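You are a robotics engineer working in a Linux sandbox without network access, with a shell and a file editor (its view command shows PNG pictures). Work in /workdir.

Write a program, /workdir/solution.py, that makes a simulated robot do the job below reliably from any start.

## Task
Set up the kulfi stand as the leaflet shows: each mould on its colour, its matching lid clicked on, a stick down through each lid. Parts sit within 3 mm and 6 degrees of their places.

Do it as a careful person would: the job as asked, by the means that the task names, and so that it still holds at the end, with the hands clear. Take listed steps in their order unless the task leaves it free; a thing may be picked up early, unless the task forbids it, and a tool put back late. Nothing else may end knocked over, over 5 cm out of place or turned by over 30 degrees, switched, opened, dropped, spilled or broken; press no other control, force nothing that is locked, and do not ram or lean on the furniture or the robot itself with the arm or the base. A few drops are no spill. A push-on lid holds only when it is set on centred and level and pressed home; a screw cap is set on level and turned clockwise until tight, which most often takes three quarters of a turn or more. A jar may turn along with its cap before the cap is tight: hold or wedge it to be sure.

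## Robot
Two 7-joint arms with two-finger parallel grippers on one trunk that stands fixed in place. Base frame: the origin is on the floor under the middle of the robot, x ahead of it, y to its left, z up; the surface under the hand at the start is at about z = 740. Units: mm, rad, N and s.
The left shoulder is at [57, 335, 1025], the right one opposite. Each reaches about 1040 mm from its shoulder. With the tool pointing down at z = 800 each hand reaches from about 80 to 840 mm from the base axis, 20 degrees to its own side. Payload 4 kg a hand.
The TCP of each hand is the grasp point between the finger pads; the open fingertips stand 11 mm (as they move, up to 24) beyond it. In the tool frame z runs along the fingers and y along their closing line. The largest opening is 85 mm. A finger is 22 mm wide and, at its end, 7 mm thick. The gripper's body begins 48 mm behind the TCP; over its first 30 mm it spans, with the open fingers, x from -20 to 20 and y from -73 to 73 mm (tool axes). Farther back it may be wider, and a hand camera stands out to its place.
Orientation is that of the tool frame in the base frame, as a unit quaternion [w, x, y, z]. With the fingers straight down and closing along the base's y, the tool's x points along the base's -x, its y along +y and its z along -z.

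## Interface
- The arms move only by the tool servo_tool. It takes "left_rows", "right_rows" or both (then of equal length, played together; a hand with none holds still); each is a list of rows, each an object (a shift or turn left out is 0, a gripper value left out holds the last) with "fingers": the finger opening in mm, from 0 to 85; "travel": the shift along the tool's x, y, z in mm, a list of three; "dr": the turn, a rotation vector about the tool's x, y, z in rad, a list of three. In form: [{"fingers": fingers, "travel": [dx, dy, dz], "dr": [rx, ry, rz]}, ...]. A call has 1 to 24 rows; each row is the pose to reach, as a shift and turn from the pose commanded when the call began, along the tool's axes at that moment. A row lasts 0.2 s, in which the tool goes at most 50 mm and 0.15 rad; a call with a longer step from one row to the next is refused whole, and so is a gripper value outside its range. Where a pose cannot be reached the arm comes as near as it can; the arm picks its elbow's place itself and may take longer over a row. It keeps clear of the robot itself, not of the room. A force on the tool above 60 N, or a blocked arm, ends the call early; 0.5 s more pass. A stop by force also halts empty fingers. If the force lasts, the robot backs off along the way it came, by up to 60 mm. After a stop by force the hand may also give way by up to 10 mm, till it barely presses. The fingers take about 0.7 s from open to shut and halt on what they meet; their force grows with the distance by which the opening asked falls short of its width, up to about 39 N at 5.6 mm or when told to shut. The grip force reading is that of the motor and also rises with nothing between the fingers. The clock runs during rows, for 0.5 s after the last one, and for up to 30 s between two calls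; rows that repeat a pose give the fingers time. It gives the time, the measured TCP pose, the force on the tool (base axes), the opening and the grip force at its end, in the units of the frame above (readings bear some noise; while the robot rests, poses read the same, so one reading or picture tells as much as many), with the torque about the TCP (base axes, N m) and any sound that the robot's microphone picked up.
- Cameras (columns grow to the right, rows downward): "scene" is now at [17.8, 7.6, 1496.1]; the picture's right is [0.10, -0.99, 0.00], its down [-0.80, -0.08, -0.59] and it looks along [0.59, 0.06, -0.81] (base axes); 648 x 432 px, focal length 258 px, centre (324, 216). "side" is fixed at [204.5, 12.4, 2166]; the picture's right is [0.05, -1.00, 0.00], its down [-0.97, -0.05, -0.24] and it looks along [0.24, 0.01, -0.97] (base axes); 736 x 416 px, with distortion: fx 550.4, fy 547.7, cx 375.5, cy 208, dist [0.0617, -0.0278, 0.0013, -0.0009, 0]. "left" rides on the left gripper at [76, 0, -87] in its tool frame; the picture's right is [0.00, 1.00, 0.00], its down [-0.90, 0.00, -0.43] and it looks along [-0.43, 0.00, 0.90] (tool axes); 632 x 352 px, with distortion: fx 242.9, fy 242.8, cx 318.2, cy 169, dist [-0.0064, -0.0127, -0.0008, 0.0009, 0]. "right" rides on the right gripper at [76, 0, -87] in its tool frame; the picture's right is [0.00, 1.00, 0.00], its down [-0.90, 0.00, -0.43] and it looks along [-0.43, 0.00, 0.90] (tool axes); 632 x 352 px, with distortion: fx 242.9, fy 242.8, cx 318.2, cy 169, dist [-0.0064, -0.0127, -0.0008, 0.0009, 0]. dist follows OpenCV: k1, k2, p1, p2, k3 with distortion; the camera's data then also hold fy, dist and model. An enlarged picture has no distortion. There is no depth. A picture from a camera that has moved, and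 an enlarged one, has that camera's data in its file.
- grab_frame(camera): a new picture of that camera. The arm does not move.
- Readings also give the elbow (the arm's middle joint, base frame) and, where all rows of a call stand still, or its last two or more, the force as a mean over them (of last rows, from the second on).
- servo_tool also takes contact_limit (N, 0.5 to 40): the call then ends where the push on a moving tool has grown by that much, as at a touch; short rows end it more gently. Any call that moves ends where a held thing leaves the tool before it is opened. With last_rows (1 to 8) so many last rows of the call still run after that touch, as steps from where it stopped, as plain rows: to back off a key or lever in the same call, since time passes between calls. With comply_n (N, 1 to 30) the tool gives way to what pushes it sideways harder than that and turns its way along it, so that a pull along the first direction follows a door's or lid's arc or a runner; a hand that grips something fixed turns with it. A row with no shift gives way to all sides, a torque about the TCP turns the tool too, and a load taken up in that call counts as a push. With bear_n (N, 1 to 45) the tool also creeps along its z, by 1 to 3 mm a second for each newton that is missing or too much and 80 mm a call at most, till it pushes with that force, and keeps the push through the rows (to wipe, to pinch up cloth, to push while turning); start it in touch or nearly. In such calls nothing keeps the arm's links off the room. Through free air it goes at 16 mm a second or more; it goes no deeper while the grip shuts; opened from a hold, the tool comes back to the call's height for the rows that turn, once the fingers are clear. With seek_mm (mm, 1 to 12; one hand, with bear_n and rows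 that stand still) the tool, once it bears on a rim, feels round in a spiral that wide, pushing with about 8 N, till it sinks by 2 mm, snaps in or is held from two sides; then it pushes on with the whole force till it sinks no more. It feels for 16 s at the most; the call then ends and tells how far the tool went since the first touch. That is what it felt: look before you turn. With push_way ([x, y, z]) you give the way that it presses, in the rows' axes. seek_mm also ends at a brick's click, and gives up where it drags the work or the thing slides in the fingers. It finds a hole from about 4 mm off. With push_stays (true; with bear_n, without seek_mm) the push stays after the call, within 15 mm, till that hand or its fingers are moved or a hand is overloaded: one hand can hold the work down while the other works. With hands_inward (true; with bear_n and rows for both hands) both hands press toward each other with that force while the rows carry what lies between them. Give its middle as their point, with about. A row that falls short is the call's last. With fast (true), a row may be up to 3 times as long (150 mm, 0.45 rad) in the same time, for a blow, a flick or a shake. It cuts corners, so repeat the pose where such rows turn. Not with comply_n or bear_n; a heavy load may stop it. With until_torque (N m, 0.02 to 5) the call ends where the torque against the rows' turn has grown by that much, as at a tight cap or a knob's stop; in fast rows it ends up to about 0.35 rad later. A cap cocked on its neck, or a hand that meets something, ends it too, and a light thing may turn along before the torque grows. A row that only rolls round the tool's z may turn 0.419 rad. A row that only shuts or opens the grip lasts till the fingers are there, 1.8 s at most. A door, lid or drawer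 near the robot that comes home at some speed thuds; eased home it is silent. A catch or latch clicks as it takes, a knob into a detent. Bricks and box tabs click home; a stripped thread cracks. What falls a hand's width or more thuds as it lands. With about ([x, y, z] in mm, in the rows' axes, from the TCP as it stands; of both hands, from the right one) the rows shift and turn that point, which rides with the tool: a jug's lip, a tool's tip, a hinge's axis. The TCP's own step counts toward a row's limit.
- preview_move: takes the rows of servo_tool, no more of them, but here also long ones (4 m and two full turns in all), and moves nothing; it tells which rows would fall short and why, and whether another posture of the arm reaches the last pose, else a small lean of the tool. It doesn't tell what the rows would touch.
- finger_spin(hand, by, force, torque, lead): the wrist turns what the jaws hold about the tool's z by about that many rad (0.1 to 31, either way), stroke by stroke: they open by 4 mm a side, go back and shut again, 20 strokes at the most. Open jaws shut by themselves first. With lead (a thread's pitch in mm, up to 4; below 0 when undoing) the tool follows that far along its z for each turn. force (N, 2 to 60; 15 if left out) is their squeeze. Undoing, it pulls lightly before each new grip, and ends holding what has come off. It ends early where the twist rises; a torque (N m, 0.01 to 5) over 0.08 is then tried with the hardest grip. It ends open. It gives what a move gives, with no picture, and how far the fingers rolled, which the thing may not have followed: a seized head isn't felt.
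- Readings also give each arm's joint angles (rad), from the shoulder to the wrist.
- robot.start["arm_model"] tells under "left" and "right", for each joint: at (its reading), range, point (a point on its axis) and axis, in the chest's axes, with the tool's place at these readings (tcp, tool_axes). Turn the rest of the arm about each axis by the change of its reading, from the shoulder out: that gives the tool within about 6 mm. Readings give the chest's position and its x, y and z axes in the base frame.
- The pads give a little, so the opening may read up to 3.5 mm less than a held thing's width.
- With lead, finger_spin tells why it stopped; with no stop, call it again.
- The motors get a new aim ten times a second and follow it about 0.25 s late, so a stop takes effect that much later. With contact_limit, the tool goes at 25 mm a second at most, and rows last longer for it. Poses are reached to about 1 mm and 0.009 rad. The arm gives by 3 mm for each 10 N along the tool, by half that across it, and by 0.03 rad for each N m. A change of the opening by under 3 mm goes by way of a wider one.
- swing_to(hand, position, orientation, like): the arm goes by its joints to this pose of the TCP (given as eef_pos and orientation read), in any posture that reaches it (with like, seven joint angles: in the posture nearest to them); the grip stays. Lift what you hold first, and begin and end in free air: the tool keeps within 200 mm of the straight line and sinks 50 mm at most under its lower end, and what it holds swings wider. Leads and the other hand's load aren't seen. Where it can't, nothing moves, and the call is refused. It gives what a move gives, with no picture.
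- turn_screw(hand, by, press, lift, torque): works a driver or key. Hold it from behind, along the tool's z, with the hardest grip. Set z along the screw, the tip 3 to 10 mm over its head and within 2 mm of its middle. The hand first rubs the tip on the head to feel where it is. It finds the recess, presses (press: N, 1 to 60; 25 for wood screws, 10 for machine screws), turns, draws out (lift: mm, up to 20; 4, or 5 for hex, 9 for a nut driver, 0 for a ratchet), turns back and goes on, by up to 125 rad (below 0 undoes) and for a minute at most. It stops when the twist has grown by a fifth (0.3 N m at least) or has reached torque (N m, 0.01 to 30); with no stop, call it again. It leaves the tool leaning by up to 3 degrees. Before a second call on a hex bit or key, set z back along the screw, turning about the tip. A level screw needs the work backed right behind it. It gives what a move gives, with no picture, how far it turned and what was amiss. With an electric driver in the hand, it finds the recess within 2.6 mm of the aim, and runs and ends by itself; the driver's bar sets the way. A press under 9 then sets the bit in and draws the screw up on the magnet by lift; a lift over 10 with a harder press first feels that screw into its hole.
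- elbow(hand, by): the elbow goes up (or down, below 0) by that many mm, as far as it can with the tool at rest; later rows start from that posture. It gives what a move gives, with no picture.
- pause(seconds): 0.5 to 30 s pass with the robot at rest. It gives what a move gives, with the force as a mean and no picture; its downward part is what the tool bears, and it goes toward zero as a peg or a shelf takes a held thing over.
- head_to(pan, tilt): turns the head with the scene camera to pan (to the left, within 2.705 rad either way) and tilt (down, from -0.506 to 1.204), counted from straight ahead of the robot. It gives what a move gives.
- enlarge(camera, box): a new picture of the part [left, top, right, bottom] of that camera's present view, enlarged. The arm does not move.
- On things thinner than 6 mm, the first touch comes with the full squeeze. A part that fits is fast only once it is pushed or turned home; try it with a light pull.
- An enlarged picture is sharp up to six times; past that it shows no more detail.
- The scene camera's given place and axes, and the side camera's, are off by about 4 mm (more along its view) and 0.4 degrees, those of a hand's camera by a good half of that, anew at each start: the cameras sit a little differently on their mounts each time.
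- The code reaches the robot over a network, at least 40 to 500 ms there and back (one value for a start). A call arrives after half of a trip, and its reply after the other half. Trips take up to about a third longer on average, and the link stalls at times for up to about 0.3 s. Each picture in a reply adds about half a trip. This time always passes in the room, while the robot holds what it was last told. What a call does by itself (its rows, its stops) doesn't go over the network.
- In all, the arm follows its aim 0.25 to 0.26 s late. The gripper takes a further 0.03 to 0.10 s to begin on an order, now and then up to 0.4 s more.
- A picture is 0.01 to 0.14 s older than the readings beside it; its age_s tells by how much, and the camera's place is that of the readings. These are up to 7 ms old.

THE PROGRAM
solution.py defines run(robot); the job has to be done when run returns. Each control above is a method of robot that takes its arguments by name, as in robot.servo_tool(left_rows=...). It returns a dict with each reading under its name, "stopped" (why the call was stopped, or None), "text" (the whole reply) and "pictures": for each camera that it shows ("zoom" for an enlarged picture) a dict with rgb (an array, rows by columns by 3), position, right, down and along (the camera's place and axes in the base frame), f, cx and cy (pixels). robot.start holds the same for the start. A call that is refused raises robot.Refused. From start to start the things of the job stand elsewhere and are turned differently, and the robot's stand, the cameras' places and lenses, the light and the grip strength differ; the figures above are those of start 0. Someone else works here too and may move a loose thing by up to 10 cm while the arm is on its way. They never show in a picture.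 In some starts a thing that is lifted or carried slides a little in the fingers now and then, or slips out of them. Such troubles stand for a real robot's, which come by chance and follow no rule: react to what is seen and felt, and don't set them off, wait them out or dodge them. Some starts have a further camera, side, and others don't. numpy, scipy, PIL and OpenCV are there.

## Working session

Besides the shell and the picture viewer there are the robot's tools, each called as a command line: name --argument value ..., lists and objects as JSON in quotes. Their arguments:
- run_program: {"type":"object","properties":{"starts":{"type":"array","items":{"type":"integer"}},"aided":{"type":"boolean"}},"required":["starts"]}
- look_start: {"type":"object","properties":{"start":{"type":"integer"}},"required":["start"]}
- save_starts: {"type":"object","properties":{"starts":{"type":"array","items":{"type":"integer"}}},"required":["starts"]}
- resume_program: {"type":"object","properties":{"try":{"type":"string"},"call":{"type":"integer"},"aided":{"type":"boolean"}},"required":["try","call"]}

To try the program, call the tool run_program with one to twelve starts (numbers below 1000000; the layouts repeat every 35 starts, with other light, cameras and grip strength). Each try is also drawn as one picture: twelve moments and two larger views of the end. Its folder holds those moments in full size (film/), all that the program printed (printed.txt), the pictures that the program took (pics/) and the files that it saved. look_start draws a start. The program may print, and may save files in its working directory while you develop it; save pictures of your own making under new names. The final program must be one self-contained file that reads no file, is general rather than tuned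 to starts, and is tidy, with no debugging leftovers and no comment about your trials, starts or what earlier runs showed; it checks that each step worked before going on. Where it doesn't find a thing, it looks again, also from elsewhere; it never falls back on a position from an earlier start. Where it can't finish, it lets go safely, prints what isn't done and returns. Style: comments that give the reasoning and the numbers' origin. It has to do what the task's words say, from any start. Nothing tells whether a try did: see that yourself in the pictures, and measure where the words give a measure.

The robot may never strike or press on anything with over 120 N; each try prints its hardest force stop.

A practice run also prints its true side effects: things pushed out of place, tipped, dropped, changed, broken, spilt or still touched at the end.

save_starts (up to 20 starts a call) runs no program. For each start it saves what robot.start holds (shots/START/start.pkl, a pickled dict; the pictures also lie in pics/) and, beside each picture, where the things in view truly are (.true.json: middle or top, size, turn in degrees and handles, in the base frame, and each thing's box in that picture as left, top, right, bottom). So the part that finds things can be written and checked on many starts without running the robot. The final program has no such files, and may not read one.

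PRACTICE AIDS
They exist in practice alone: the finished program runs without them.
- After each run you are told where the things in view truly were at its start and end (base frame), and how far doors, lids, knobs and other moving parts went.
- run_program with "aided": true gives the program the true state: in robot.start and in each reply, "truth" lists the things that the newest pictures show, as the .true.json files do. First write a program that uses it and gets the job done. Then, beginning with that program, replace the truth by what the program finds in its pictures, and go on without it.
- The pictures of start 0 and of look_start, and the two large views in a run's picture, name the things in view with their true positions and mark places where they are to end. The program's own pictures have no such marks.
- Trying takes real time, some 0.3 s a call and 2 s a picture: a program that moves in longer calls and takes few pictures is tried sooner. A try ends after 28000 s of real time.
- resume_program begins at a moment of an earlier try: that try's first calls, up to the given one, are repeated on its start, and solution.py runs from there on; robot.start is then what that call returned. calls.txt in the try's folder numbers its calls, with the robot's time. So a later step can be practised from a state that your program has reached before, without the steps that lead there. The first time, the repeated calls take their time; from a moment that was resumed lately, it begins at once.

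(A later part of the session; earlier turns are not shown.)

```bash
cd /workdir/dev; ls; wc -l p*.py; cat build.sh
```

```text
build.sh
col.py
fit1.py
g.py
lib.py
p1_base.py
p1b_dims.py
p2_vision.py
p3_arm.py
p4_scene.py
p5_plan.py
p6_job.py
p9_dev.py
show.py
t1.py
t10.py
t2.py
t3.py
t4.py
t5.py
t6.py
t7.py
t8.py
t9.py
x0.py
x_collect.py
x_fine.py
x_phys.py
x_side.py
  104 p1_base.py
   28 p1b_dims.py
  487 p2_vision.py
  230 p3_arm.py
  255 p4_scene.py
  153 p5_plan.py
  376 p6_job.py
   53 p9_dev.py
 1686 total
#!/bin/sh
cd /workdir/dev
cat p1_base.py p1b_dims.py p2_vision.py p3_arm.py p4_scene.py p5_plan.py p6_job.py > ../solution.py
[ "$1" = final ] || cat p9_dev.py >> ../solution.py
python3 -m py_compile ../solution.py && wc -l ../solution.py
```

```bash
cd /workdir/dev; cat p1_base.py p1b_dims.py p2_vision.py
```

```text
import itertools
from functools import lru_cache

import cv2
import numpy as np
from scipy.ndimage import gaussian_filter1d, map_coordinates
from scipy.spatial import ConvexHull
from scipy.spatial.transform import Rotation

UP = np.array([0.0, 0.0, 1.0])
TAU = 2 * np.pi


class Trouble(Exception):
    """A step did not work out; the caller looks at the table afresh."""


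# ---------------------------------------------------------------------------
# Poses
# ---------------------------------------------------------------------------

def unit(v):
    v = np.asarray(v, float)
    return v / np.maximum(np.linalg.norm(v, axis=-1, keepdims=True), 1e-12)


def turn(rotvec):
    return Rotation.from_rotvec(rotvec).as_matrix()


def rotvec_of(R):
    return Rotation.from_matrix(R).as_rotvec()


def swing(a, b):
    """Rotation vector of the shortest turn from direction a to direction b."""
    c = np.cross(a, b)
    s = np.linalg.norm(c)
    if s < 1e-9:
        return np.zeros(3) if np.dot(a, b) > 0 else np.pi * unit(np.cross(a, [0.6, 0.8, 0.1]))
    return c / s * np.arctan2(s, np.dot(a, b))


def angle_between(a, b):
    return float(np.arccos(np.clip(np.dot(unit(a), unit(b)), -1, 1)))


def wrap(a):
    return (a + np.pi) % TAU - np.pi


class Pose:
    """A place p and axes R (columns); a * b chains them, a(points) maps points."""

    def __init__(self, p=(0, 0, 0), R=None):
        self.p = np.array(p, float)
        self.R = np.eye(3) if R is None else np.array(R, float)

    def __mul__(self, other):
        return Pose(self(other.p), self.R @ other.R)

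    def __call__(self, points):
        return np.asarray(points, float) @ self.R.T + self.p

    def inverse(self):
        return Pose(-self.R.T @ self.p, self.R.T)

    def shifted(self, by):
        return Pose(self.p + by, self.R)

    def raised(self, by):
        return self.shifted(by * UP)

    @property
    def axis(self):
        return self.R[:, 2]

    @property
    def yaw(self):
        return float(np.arctan2(self.R[1, 0], self.R[0, 0]))

    @property
    def tilt(self):
        return angle_between(self.axis, UP)


def level(p, yaw=0.0):
    return Pose(p, turn(yaw * UP))


def along(p, axis):
    """Pose of a round thing with its foot at p and this axis."""
    return Pose(p, turn(swing(UP, unit(axis))))


def pointing_down(heading):
    """Tool axes with the fingers down and the hand camera looking along heading."""
    return turn(heading * UP) @ np.diag([-1.0, 1.0, -1.0])


def lean_and_heading(R):
    lean = swing(-UP, R[:, 2])
    x = turn(-lean) @ R[:, 0]
    return lean, np.arctan2(-x[1], -x[0])
# ---------------------------------------------------------------------------
# The set's dimensions (mm), measured in calibrated close-ups. Lengths and
# widths of plates (_L, _W) are halves, counted from the middle.
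# ---------------------------------------------------------------------------

TABLE = 740.0
TABLE_X, TABLE_Y = (230.0, 1030.0), (-720.0, 720.0)   # where things are looked for
COLOURS = ("orange", "green", "pink", "blue")   # in their order along the stand
SEATS = (-93.0, -31.0, 31.0, 93.0)
STAND_L, STAND_W, STAND_T = 148.0, 45.0, 10.7
STRIPE_L, STRIPE_W = 43.0, 19.75
RING_R, RING_H = 19.0, 4.0
POST_X, POST_R, POST_H, PIN_R, PIN_TOP = 133.0, 8.0, 46.3, 3.5, 60.3
HOLDER_L, HOLDER_W, HOLDER_T = 146.0, 28.0, 4.0
HOLE_R, PIN_HOLE_R = 20.35, 4.6
MOULD_H, MOULD_R, MOULD_FOOT_R, MOULD_MOUTH_R, MOULD_CONE_H = 85.0, 21.4, 11.85, 19.65, 74.2
MOULD_SLOPE = np.arctan((MOULD_R - MOULD_FOOT_R) / MOULD_CONE_H)
LID_R, LID_H, COLLAR_R, COLLAR_MOUTH_R, COLLAR_TOP = 25.13, 12.0, 7.5, 5.75, 21.0
LID_SEAT = 76.5      # of a clicked lid's lower rim above the mould's foot
STICK_R, STICK_LENGTH = 3.0, 135.0
STICK_SEAT = 2.0     # of a stick's tip above the mould's foot
BOARD_W, BOARD_L, BOARD_T = 90.0, 155.0, 10.0
BOARD_ROW = (-114.0, -38.0, 38.0, 114.0)   # sockets for sticks on one board, rings on the other
SOCKET_X, SOCKET_R, SOCKET_H = 51.5, 11.0, 28.0
BOARD_RING_X, BOARD_RING_R, BOARD_RING_H = -50.5, 21.0, 8.0
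LEAFLET_W, LEAFLET_H, LEAFLET_BACK = 210.0, 265.0, 130.0




# ---------------------------------------------------------------------------
# Pictures
# ---------------------------------------------------------------------------

def ramp(x, low, high):
    return np.clip((x - low) / (high - low), 0, 1)


def chroma(rgb):
    """log(R/G) and log(G/B): the same in light and shade; a colour cast only shifts them."""
    log = np.log(np.asarray(rgb, np.float32) + 4)
    return log[..., 0] - log[..., 1], log[..., 1] - log[..., 2]


# How much a pixel looks like each material, from its chroma less that of the table.
# Typical values: orange (0.6, 0.9), pink (0.9, -0.6), green (-0.8, 0.8), blue (-0.8, -0.7),
# wood (0.14, 0.23), bamboo (0.03, 0.3), white (-0.1, -0.09); gloss pales them toward (0, 0).
MATERIALS = {
    "orange": lambda a, b: ramp(a - 0.1 * b, 0.18, 0.3) * ramp(b, -0.02, 0.08),
    "pink": lambda a, b: ramp(a - b, 0.2, 0.45) * ramp(-b, 0.0, 0.1) * ramp(a, 0.0, 0.12),
    "green": lambda a, b: ramp(b - a, 0.25, 0.5) * ramp(-a, 0.06, 0.18) * ramp(b, 0.0, 0.1),
    "blue": lambda a, b: ramp(-a - b, 0.2, 0.38) * ramp(-b, 0.14, 0.26) * ramp(-a, -0.06, 0.04),
    "wood": lambda a, b: ramp(a + b, 0.14, 0.26) * ramp(a, 0.03, 0.08) * ramp(-a, -0.34, -0.26) * ramp(b, 0.05, 0.12),
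    "bamboo": lambda a, b: ramp(b - 1.7 * a, 0.02, 0.09) * ramp(b, 0.06, 0.14) * ramp(a, -0.16, -0.08),
    "white": lambda a, b: ramp(-a - b, 0.06, 0.14) * ramp(a, -0.27, -0.2) * ramp(b, -0.28, -0.2) * ramp(-b, -0.02, 0.04),
}
MATERIALS["paper"] = lambda a, b: MATERIALS["white"](a, b) * ramp(a, -0.2, -0.14)   # unlike the greenish wall


class Camera:
    """What has been learnt about a camera: its mounting error and its colour cast."""

    def __init__(self):
        self.error = np.zeros(6)   # shift (mm) and turn (rad) in the camera's own axes
        self.table = None          # chroma of the table top


class View:
    """A picture with its camera's place. Pixel k spans k to k + 1."""

    def __init__(self, picture, camera):
        self.camera = camera
        self.rgb = np.asarray(picture["rgb"], np.float32)
        self.size = np.array(self.rgb.shape[1::-1], float)
        u, _, v = np.linalg.svd(np.array([picture["right"], picture["down"], picture["along"]], float).T)
        self.given = Pose(picture["position"], u @ v)
        self.f = np.array([picture["f"], picture.get("fy", picture["f"])], float)
        self.centre = np.array([picture["cx"], picture["cy"]], float)
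        self.dist = picture.get("dist")
        self.hidden = np.zeros(self.rgb.shape[:2], np.uint8)   # pixels that tell nothing
        self.screens = []
        self._maps = {}

    def place(self, error=None):
        error = self.camera.error if error is None else error
        return self.given * Pose(error[:3], turn(error[3:]))

    @property
    def eye(self):
        return self.place().p

    def project(self, points, error=None):
        place = self.place(error)
        v = (np.asarray(points, float) - place.p) @ place.R
        xy = v[..., :2] / np.maximum(v[..., 2:], 5.0)
        if self.dist is not None:
            k1, k2, p1, p2, k3 = self.dist
            x, y = np.clip(xy[..., 0], -2, 2), np.clip(xy[..., 1], -2, 2)
            r2 = np.minimum(x * x + y * y, 2.5)
            radial = r2 * (k1 + r2 * (k2 + r2 * k3))
            xy = xy + np.stack([x * radial + 2 * p1 * x * y + p2 * (r2 + 2 * x * x),
                                y * radial + 2 * p2 * x * y + p1 * (r2 + 2 * y * y)], -1)
        return xy * self.f + self.centre

    def scale(self, points):
        """Pixels a millimetre at these points."""
        place = self.place()
        return self.f[0] / np.maximum((np.asarray(points) - place.p) @ place.axis, 5.0)

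    def learn_table(self):
        """Notes the camera's colour cast: most of the work area is bare table."""
        x, y = np.meshgrid(np.arange(350, 900, 10), np.arange(-550, 550, 10))
        points = np.stack([x.ravel(), y.ravel(), np.full(x.size, TABLE)], 1)
        j, i = self.project(points[self.sees(points)]).astype(int).T
        self.camera.table = np.median(chroma(cv2.blur(self.rgb, (3, 3))[i, j]), axis=1)

    def shade(self, material):
        if material not in self._maps:
            smooth = cv2.GaussianBlur(self.rgb, (0, 0), 0.8)
            a, b = chroma(smooth)
            a, b = a - self.camera.table[0], b - self.camera.table[1]
            like = MATERIALS[material.split()[-1]](a, b)
            if material.startswith("deep"):   # tells paint from steel that mirrors it
                like = like * ramp(np.hypot(a, b), 0.3, 0.5)
            # The chroma of near-black pixels (the gripper) is noise.
            floor = {"white": (45, 60), "paper": (35, 50), "wood": (35, 50), "bamboo": (35, 50)}.get(material, (14, 24))
            like = like * ramp(smooth.max(-1), *floor)
            if material == "paper":   # closes the holes that print leaves, up to 70 mm at a metre
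                size = 2 * int(0.035 * self.f[0]) + 1
                like = cv2.morphologyEx(cv2.medianBlur(like.astype(np.float32), 5), cv2.MORPH_CLOSE, np.ones((size, size)))
            self._maps[material] = like
        return self._maps[material]

    def read(self, image, uv, outside):
        """Nearest-pixel values; `outside` stands for what is hidden or out of the picture."""
        ij = np.floor(np.clip(uv, -1, self.size)).astype(int)
        inside = ((ij >= 0) & (ij < self.size)).all(-1)
        ij = np.clip(ij, 0, self.size.astype(int) - 1)
        i, j = ij[..., 1], ij[..., 0]
        return np.where(inside & (self.hidden[i, j] == 0), image[i, j], outside)

    def sees(self, points):
        """Whether points are in the picture, and behind neither the hand nor one of the screens."""
        seen = self.read(np.ones_like(self.hidden), self.project(points), 0) > 0
        eye = self.eye
        for planes in self.screens:
            # The stretch of each ray that lies within all the planes of a convex body.
            start, rate = planes[:, :3] @ eye + planes[:, 3], (points - eye) @ planes[:, :3].T
            crossing = -start / np.where(abs(rate) < 1e-9, 1e-9, rate)
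            enters = np.where(rate < 0, crossing, 0).max(1)
            leaves = np.where(rate < 0, 1, np.minimum(crossing, 1)).min(1)
            seen &= enters >= leaves
        return seen

    def screen(self, bodies, target, grow):
        """Notes which convex bodies, grown by so many mm, may hide points near the target."""
        def bounds(points):
            uv = self.project(points)
            pad = (grow + 12) * self.scale(points).max()
            return uv.min(0) - pad, uv.max(0) + pad

        low, high = bounds(target)
        self.screens = [ConvexHull(body).equations - [0, 0, 0, grow] for body in bodies
                        if (bounds(body)[0] < high).all() and (bounds(body)[1] > low).all()]

    def paint(self, image, points, value, grow=0.0):
        """Fills the outline of a convex body, grown by so many mm."""
        hull = cv2.convexHull(np.clip(self.project(points) - 0.5, -4000, 4000).round().astype(np.int32))
        cv2.fillConvexPoly(image, hull, value)
        if grow:
            width = int(min(200, 2 * grow * self.scale(np.mean(points, 0)))) + 1
            cv2.polylines(image, [hull], True, value, width)


# ---------------------------------------------------------------------------
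# Shapes: what outline a thing makes in a picture
# ---------------------------------------------------------------------------

def circle(radius, z, x=0.0, n=48, phase=0.0):
    t = (np.arange(n) + phase) * TAU / n
    return np.stack([x + radius * np.cos(t), radius * np.sin(t), np.full(n, float(z))], 1)


def lathe(*profile, n=48, at=(0, 0, 0)):
    """A round body from (height, radius) pairs."""
    return np.concatenate([circle(radius, z, n=n) for z, radius in profile]) + at


def box(x, y, z):
    return np.array([[i, j, k] for i in x for j in y for k in z], float)


def rectangle(x, y, z):
    return np.array([[x[0], y[0], z], [x[1], y[0], z], [x[1], y[1], z], [x[0], y[1], z]], float)


def walk(corners, spacing):
    """Evenly spaced points round a closed polygon, with its direction at each."""
    sides = np.roll(corners, -1, 0) - corners
    lengths = np.linalg.norm(sides, axis=1)
    ends = np.cumsum(lengths)
    n = max(12, int(ends[-1] / spacing))
    s = (np.arange(n) + 0.5) * ends[-1] / n
    k = np.searchsorted(ends, s)
    return corners[k] + sides[k] * (1 - (ends[k] - s) / lengths[k])[:, None], unit(sides[k])


def flatten(points, eye, toward):
    """Central projection from the eye onto a plane across the line of sight."""
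    v = (points - eye) @ turn(swing(UP, unit(toward - eye)))
    return (1000 * v[:, :2] / np.maximum(v[:, 2:], 1.0)).astype(np.float32)


def rim(corners, eye, spacing, middle=None):
    """Points on a closed line, and for each the way across the line of sight that leads outward."""
    points, tangents = walk(corners, spacing)
    middle = corners.mean(0) if middle is None else middle
    out = unit(np.cross(tangents, points - eye))
    return points, out * np.sign(((points - middle) * out).sum(1))[:, None]


def silhouette(body, eye, spacing):
    order = cv2.convexHull(flatten(body, eye, body.mean(0)), returnPoints=False)[:, 0]
    return rim(body[order], eye, spacing, body.mean(0))


def covered(points, body, eye):
    """Which points lie, as seen from the eye, within the outline of a convex body."""
    middle = body.mean(0)
    hull = cv2.convexHull(flatten(body, eye, middle))
    return np.array([cv2.pointPolygonTest(hull, (float(u), float(v)), False) > 0
                     for u, v in flatten(points, eye, middle)], bool)


OUTLINE, CREASE, MOUTH = range(3)


class Edge:
    """Points of a thing (own frame) that show as an edge, with the way out of the material.

    A crease lies within the material and is told by shading alone. So is a mouth,
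    which is known to be darker inside than its rim."""

    def __init__(self, material, points, out, keep=slice(None), kind=OUTLINE):
        self.material, self.points, self.out, self.kind = material, points[keep], out[keep], kind


def mouth(material, radius, z, eye, spacing):
    points, out = rim(circle(radius, z), eye, spacing)
    return Edge(material, points, -out, kind=MOUTH)


class Shape:
    """body: its outline; blocks: rough convex parts that take up room; core: points within the
    material; middle: what it turns about in a fit; slack: how far that may lie from the material."""
    spacing, slack = 2.5, 2.0

    def edges(self, eye):
        return [Edge(self.material, *silhouette(self.body, eye, self.spacing))]

    def cores(self):
        return [(self.material, self.core)]


class Mould(Shape):
    """Origin in the middle of its foot, as with lids and sticks."""
    middle = MOULD_H / 2 * UP
    body = lathe((0, MOULD_FOOT_R), (MOULD_CONE_H, MOULD_R), (MOULD_H - 1, MOULD_R), (MOULD_H, MOULD_R - 0.6))
    blocks = [lathe((0, MOULD_FOOT_R), (MOULD_CONE_H, MOULD_R), (MOULD_H, MOULD_R), n=16)]
    core = lathe((6, 9), (22, 10), (38, 12), (54, 13), (68, 14), (82, 15), n=8)

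    def __init__(self, colour):
        self.material = colour

    def edges(self, eye):
        edges = super().edges(eye)
        if eye[2] > MOULD_H:
            edges.append(mouth(self.material, MOULD_MOUTH_R, MOULD_H, eye, 2.5))
        return edges


class Lid(Shape):
    spacing, middle = 2.0, LID_H / 2 * UP
    body = lathe((0, LID_R), (LID_H - 0.8, LID_R), (LID_H, LID_R - 0.8))
    blocks = [lathe((0, LID_R), (LID_H, LID_R), n=16), lathe((LID_H, COLLAR_R + 1), (COLLAR_TOP, COLLAR_R), n=12)]
    core = np.r_[circle(21, LID_H, n=16), circle(13, LID_H, n=10)]

    def __init__(self, colour):
        self.material = colour

    def edges(self, eye):
        points, out = silhouette(self.body, eye, self.spacing)
        edges = [Edge(self.material, points, out, ~covered(points, self.blocks[1], eye))]
        if eye[2] > COLLAR_TOP:
            edges.append(mouth(self.material, COLLAR_MOUTH_R, COLLAR_TOP, eye, 1.0))
            edges.append(Edge(self.material, *rim(circle(COLLAR_R, COLLAR_TOP), eye, 2.0), kind=CREASE))
            points, out = rim(circle(LID_R - 0.4, LID_H - 0.2), eye, 2.5)
            edges.append(Edge(self.material, points, out, unit(points[:, :2]) @ unit(eye)[:2] > 0.2, CREASE))
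        return edges


class Stick(Shape):
    material, middle = "bamboo", STICK_LENGTH / 2 * UP
    body = lathe((0, STICK_R), (STICK_LENGTH, STICK_R), n=24)
    blocks = [lathe((0, STICK_R), (STICK_LENGTH, STICK_R), n=8)]
    core = np.linspace(2, STICK_LENGTH - 2, 40)[:, None] * UP

    def edges(self, eye):
        # Only its ends tell where it is along its length, so they get more points than its sides.
        points, out = silhouette(self.body, eye, 0.5)
        at_end = abs(points[:, 2] - STICK_LENGTH / 2) > STICK_LENGTH / 2 - 0.01
        return [Edge(self.material, points, out, at_end | (np.arange(len(points)) % 5 == 0))]


class Holder(Shape):
    """Origin in the middle of the plate, x along it. Both faces are alike."""
    material, spacing, middle = "white", 4.0, np.zeros(3)
    body = box((-HOLDER_L, HOLDER_L), (-HOLDER_W, HOLDER_W), (-HOLDER_T, HOLDER_T))
    blocks = [body]
    core = np.r_[box((0, -62, 62, -120, 120), (0, -12, 12), (0,)), box(np.arange(-140, 141, 28), (-24, 24), (0,))]

    def edges(self, eye):
        # Its narrow sides face the table and take on its colour, so the upper face counts for more.
        near = HOLDER_T * np.sign(eye[2])
        face = rectangle((-HOLDER_L, HOLDER_L), (-HOLDER_W, HOLDER_W), near)
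        edges = [Edge("white", *rim(face, eye, self.spacing))]
        for x, radius in [(x, HOLE_R) for x in SEATS] + [(x, PIN_HOLE_R) for x in (-POST_X, POST_X)]:
            points, out = rim(circle(radius, near, x), eye, 2.5)
            edges.append(Edge("white", points, -out))
        return edges


class Stand(Shape):
    """Origin in the middle of the plate's top, x from orange to blue. It is known by its stripes."""
    material, middle, slack = "stripes", np.zeros(3), 90.0
    body = box((-STAND_L, STAND_L), (-STAND_W, STAND_W), (-STAND_T, 0))
    blocks = [body] + [lathe((0, radius), (top, radius), n=8, at=(x, 0, 0))
                       for x in (-POST_X, POST_X) for radius, top in ((POST_R, POST_H), (PIN_R, PIN_TOP))]

    def edges(self, eye):
        edges = []
        for colour, x in zip(COLOURS, SEATS):
            points, out = rim(rectangle((x - STRIPE_W, x + STRIPE_W), (-STRIPE_L, STRIPE_L), 0), eye, 3.0)
            # The ring on each stripe reaches its sides and spoils the edge there.
            ring = lathe((0, RING_R + 2), (RING_H, RING_R + 2), n=16, at=(x, 0, 0))
            edges.append(Edge("deep " + colour, points, out, ~covered(points, ring, eye)))
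        return edges

    def cores(self):
        return [("deep " + colour, box((x, x - 13, x + 13), (0, -39, 39, -25, 25), (0,)))
                for colour, x in zip(COLOURS, SEATS)]


class Board(Shape):
    """Origin in the middle of its top, y along it, with a row of sockets or rings at x."""
    material, spacing, middle = "wood", 8.0, np.zeros(3)
    body = box((-BOARD_W, BOARD_W), (-BOARD_L, BOARD_L), (-BOARD_T, 0))
    core = box((0, -80, 80, -20, 20, -50, 50), (0, -145, 145, -100, 100, -50, 50), (0,))

    def __init__(self, x, radius, height):
        self.blocks = [self.body] + [lathe((0, radius), (height, radius), n=12, at=(x, y, 0)) for y in BOARD_ROW]


class Leaflet(Shape):
    """Origin in the middle of its foot, x toward its back."""
    material, spacing, middle, slack = "paper", 12.0, np.zeros(3), 15.0
    body = np.r_[box((0, 3), (-LEAFLET_W, LEAFLET_W), (0,)),
                 box((LEAFLET_BACK, LEAFLET_BACK + 3), (-LEAFLET_W, LEAFLET_W), (LEAFLET_H,))]
    blocks = [box((LEAFLET_BACK * t, 200), (-LEAFLET_W, LEAFLET_W), (0, LEAFLET_H * (t + 0.125)))
              for t in np.arange(8) / 8]
    core = np.array([[LEAFLET_BACK * t, y, LEAFLET_H * t] for t in np.linspace(0.04, 0.96, 7)
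                     for y in np.linspace(-200, 200, 11)])


# ---------------------------------------------------------------------------
# Finding shapes in pictures
# ---------------------------------------------------------------------------

def hunt(shape, view, shades, rests, grid):
    """Tries each way of resting at each place on the table, `grid` mm apart.

    A place scores by its material within the outline, less that just outside it.
    Gives (score, pose) of the best place in each part of the table, for each way."""
    x, y = np.meshgrid(np.arange(*TABLE_X, grid), np.arange(*TABLE_Y, grid))
    places = np.stack([x.ravel(), y.ravel(), 0 * x.ravel()], 1)
    groups, worth = [], {}
    for rest in rests:
        # Only places with some of the material near the thing's middle are worth a score.
        height = round(float(rest(shape.middle)[2]))
        if height not in worth:
            within = places[view.sees(places + height * UP)]
            reach = int(2 * shape.slack * view.scale(within + height * UP).mean()) + 1 if len(within) else 1
            near = np.min([cv2.dilate(shade, np.ones((reach, reach), np.uint8)) for shade in shades.values()], 0)
            worth[height] = within[view.read(near, view.project(within + height * UP), 0) > 0.5]
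        spots = worth[height] - rest(shape.middle) * [1, 1, 0]
        score = np.mean([view.read(shades[material], view.project(spots[:, None] + rest(core)), 0.3).mean(1)
                         for material, core in shape.cores()], 0)
        tiles = (spots[:, 0] // 160) * 100 + spots[:, 1] // 160
        for tile in np.unique(tiles[score > 0.45]):
            best = np.flatnonzero(tiles == tile)
            best = best[np.argsort(-score[best])[:60]]
            groups.append((score[best], spots[best], rest))
    found = []
    for score, spots, rest in sorted(groups, key=lambda group: -group[0][0])[:40]:
        outline = [e for e in shape.edges(rest.shifted(spots[0]).inverse()(view.eye))
                   if e.kind == OUTLINE and len(e.points)]
        total = sum(len(e.points) for e in outline)
        for e in outline:
            around = rest((e.points + (2 + 0.5 * grid) * e.out)[::max(1, total // 60)])
            spill = view.read(shades[e.material], view.project(spots[:, None] + around), 0.2)
            score = score - spill.mean(1) * len(e.points) / total
        found.append((float(score.max()), rest.shifted(spots[score.argmax()])))
    return found


def match_edges(shape, pose, view, reach, creases):
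    """Looks across each edge, up to `reach` mm either way, for the step in the picture.

    Gives the visible points, their normals in the picture, where the step is, and which had one."""
    edges = [e for e in shape.edges(pose.inverse()(view.eye)) if len(e.points) and (creases or e.kind == OUTLINE)]
    matches = []
    for material, kind in sorted({(e.material, e.kind) for e in edges}):
        group = [e for e in edges if (e.material, e.kind) == (material, kind)]
        points, out = np.concatenate([e.points for e in group]), np.concatenate([e.out for e in group])
        seen = view.sees(pose(points))
        if not seen.any():
            continue
        points, out = points[seen], out[seen]
        uv = view.project(pose(points))
        ahead = view.project(pose(points + 0.2 * np.cross(out, unit(points - pose.inverse()(view.eye))))) - uv
        normal = unit(ahead[:, ::-1] * [1, -1])
        normal *= np.sign(((view.project(pose(points + 0.2 * out)) - uv) * normal).sum(1))[:, None]
        limit = np.clip(reach * view.scale(pose(points)), 1.5, 90)
        steps = np.arange(-np.ceil(limit.max()) - 4, np.ceil(limit.max()) + 4.1, 0.5)
        lines = uv[:, None] + steps[:, None] * normal[:, None]
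        at = [lines[..., 1] - 0.5, lines[..., 0] - 0.5]
        colour = np.stack([map_coordinates(view.rgb[..., c], at, order=1, mode="nearest") for c in range(3)], -1)
        contrast = (2 * np.linalg.norm(gaussian_filter1d(colour, 1.8, axis=1, order=1), axis=-1)
                    / (gaussian_filter1d(colour.mean(-1), 4, axis=1) + 25))
        like = map_coordinates(view.shade(material), at, order=1, mode="nearest")
        inner, outer = np.roll(like, 5, 1), np.roll(like, -5, 1)   # 2.5 pixels to either side
        weight = inner * (1 - 0.75 * outer) if kind == OUTLINE else np.maximum(inner, outer)
        if kind == MOUTH:
            weight = weight * (gaussian_filter1d(colour.mean(-1), 1.8, axis=1, order=1) < 0)
        peak = (contrast >= np.roll(contrast, 1, 1)) & (contrast >= np.roll(contrast, -1, 1))
        score = (np.sqrt(contrast) * weight * peak * (abs(steps) <= limit[:, None])
                 * view.read(np.ones_like(view.hidden), lines, 0) * (1 - 0.3 * (steps / limit[:, None]) ** 2))
        row, k = np.arange(len(points)), np.clip(score.argmax(1), 1, len(steps) - 2)
        a, b, c = (contrast[row, k + d] for d in (-1, 0, 1))
        offset = steps[k] + 0.25 * np.clip((a - c) / np.minimum(a - 2 * b + c, -1e-9), -1, 1)
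        good = (score[row, k] > 0.035) & (b > 0.012)
        matches.append((points, normal, uv + offset[:, None] * normal, good, np.full(len(points), kind)))
    return [np.concatenate(column) for column in zip(*matches)] if matches else None


class Fit:
    """pose, and how far the pictures bear it out: the share of its visible edges that was
    found (support), the share of its core in the right material (fill), the points seen."""

    def __init__(self, pose, support=0.0, fill=0.0, seen=0):
        self.pose, self.support, self.fill, self.seen = pose, support, fill, seen

    def good(self):
        """Right fits score 0.7 to 1 on both counts; in dim light one of the two may sag."""
        return min(self.support, self.fill) >= 0.5 and self.support + self.fill >= 1.2 and self.seen >= 20


FREE = (30, 30, 30, 0.5, 0.5, 0.5)
FLAT = (30, 30, 0.02, 1e-4, 1e-4, 0.5)   # lying level at a known height


def fit(shape, guess, views, reaches, slack=FREE, axes=np.eye(3), calibrate=None):
    """Moves the shape until its edges lie on those of the pictures, with ever shorter reaches.

    slack: how far it may be off the guess (mm, rad) along and about `axes`.
    calibrate: (camera, slack) if that camera's mounting error is to be fitted too."""
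    middle = guess(shape.middle)
    sigma = np.r_[slack, calibrate[1] if calibrate else []]
    error0 = calibrate[0].error.copy() if calibrate else None
    x = np.zeros(len(sigma))

    def pose_at(x):
        spin = turn(axes @ x[3:6])
        return Pose(middle + axes @ x[:3] + spin @ (guess.p - middle), spin @ guess.R)

    def misfit(x, matches):
        pose = pose_at(x)
        errors = [error0 + x[6:] if calibrate and view.camera is calibrate[0] else None for view, _ in matches]
        return np.concatenate([((view.project(pose(m[0]), error) - m[2]) * m[1]).sum(1)
                               for (view, m), error in zip(matches, errors)])

    for reach in reaches:
        pose = pose_at(x)
        matches = [(view, match_edges(shape, pose, view, reach, reach <= 1.6)) for view in views]
        matches = [(view, m) for view, m in matches if m]
        if not matches:
            return Fit(guess)
        good = np.concatenate([m[3] for _, m in matches])
        scale = np.concatenate([view.scale(pose(m[0])) for view, m in matches])
        noise = np.maximum(0.25 * reach * scale, 0.5)   # pixels
        # Neighbouring points err together, so all of them count like some forty.
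        share = min(1.0, 40 * len(matches) / max(1, good.sum()))
        for _ in range(5):
            r = misfit(x, matches)
            nudge = np.tile([1e-2] * 3 + [1e-4] * 3, len(x) // 6)
            J = np.stack([(misfit(x + d, matches) - r) / d.sum() for d in np.diag(nudge)], 1)
            w = share * good / noise ** 2 / (1 + (r / noise) ** 2) ** 1.5
            x = x - np.linalg.solve(J.T @ (J * w[:, None]) + np.diag(sigma ** -2.0), J.T @ (w * r) + x / sigma ** 2)
        if calibrate:
            calibrate[0].error = error0 + x[6:]
    pose = pose_at(x)
    close = good & (abs(misfit(x, matches)) < np.maximum(0.4 * scale, 1.1))
    filled = np.concatenate([view.read(view.shade(material), view.project(pose(core)), 0)[view.sees(pose(core))]
                             for view in views for material, core in shape.cores()])
    return Fit(pose, close.mean(), filled.mean() if len(filled) else 0.0, len(close))
```

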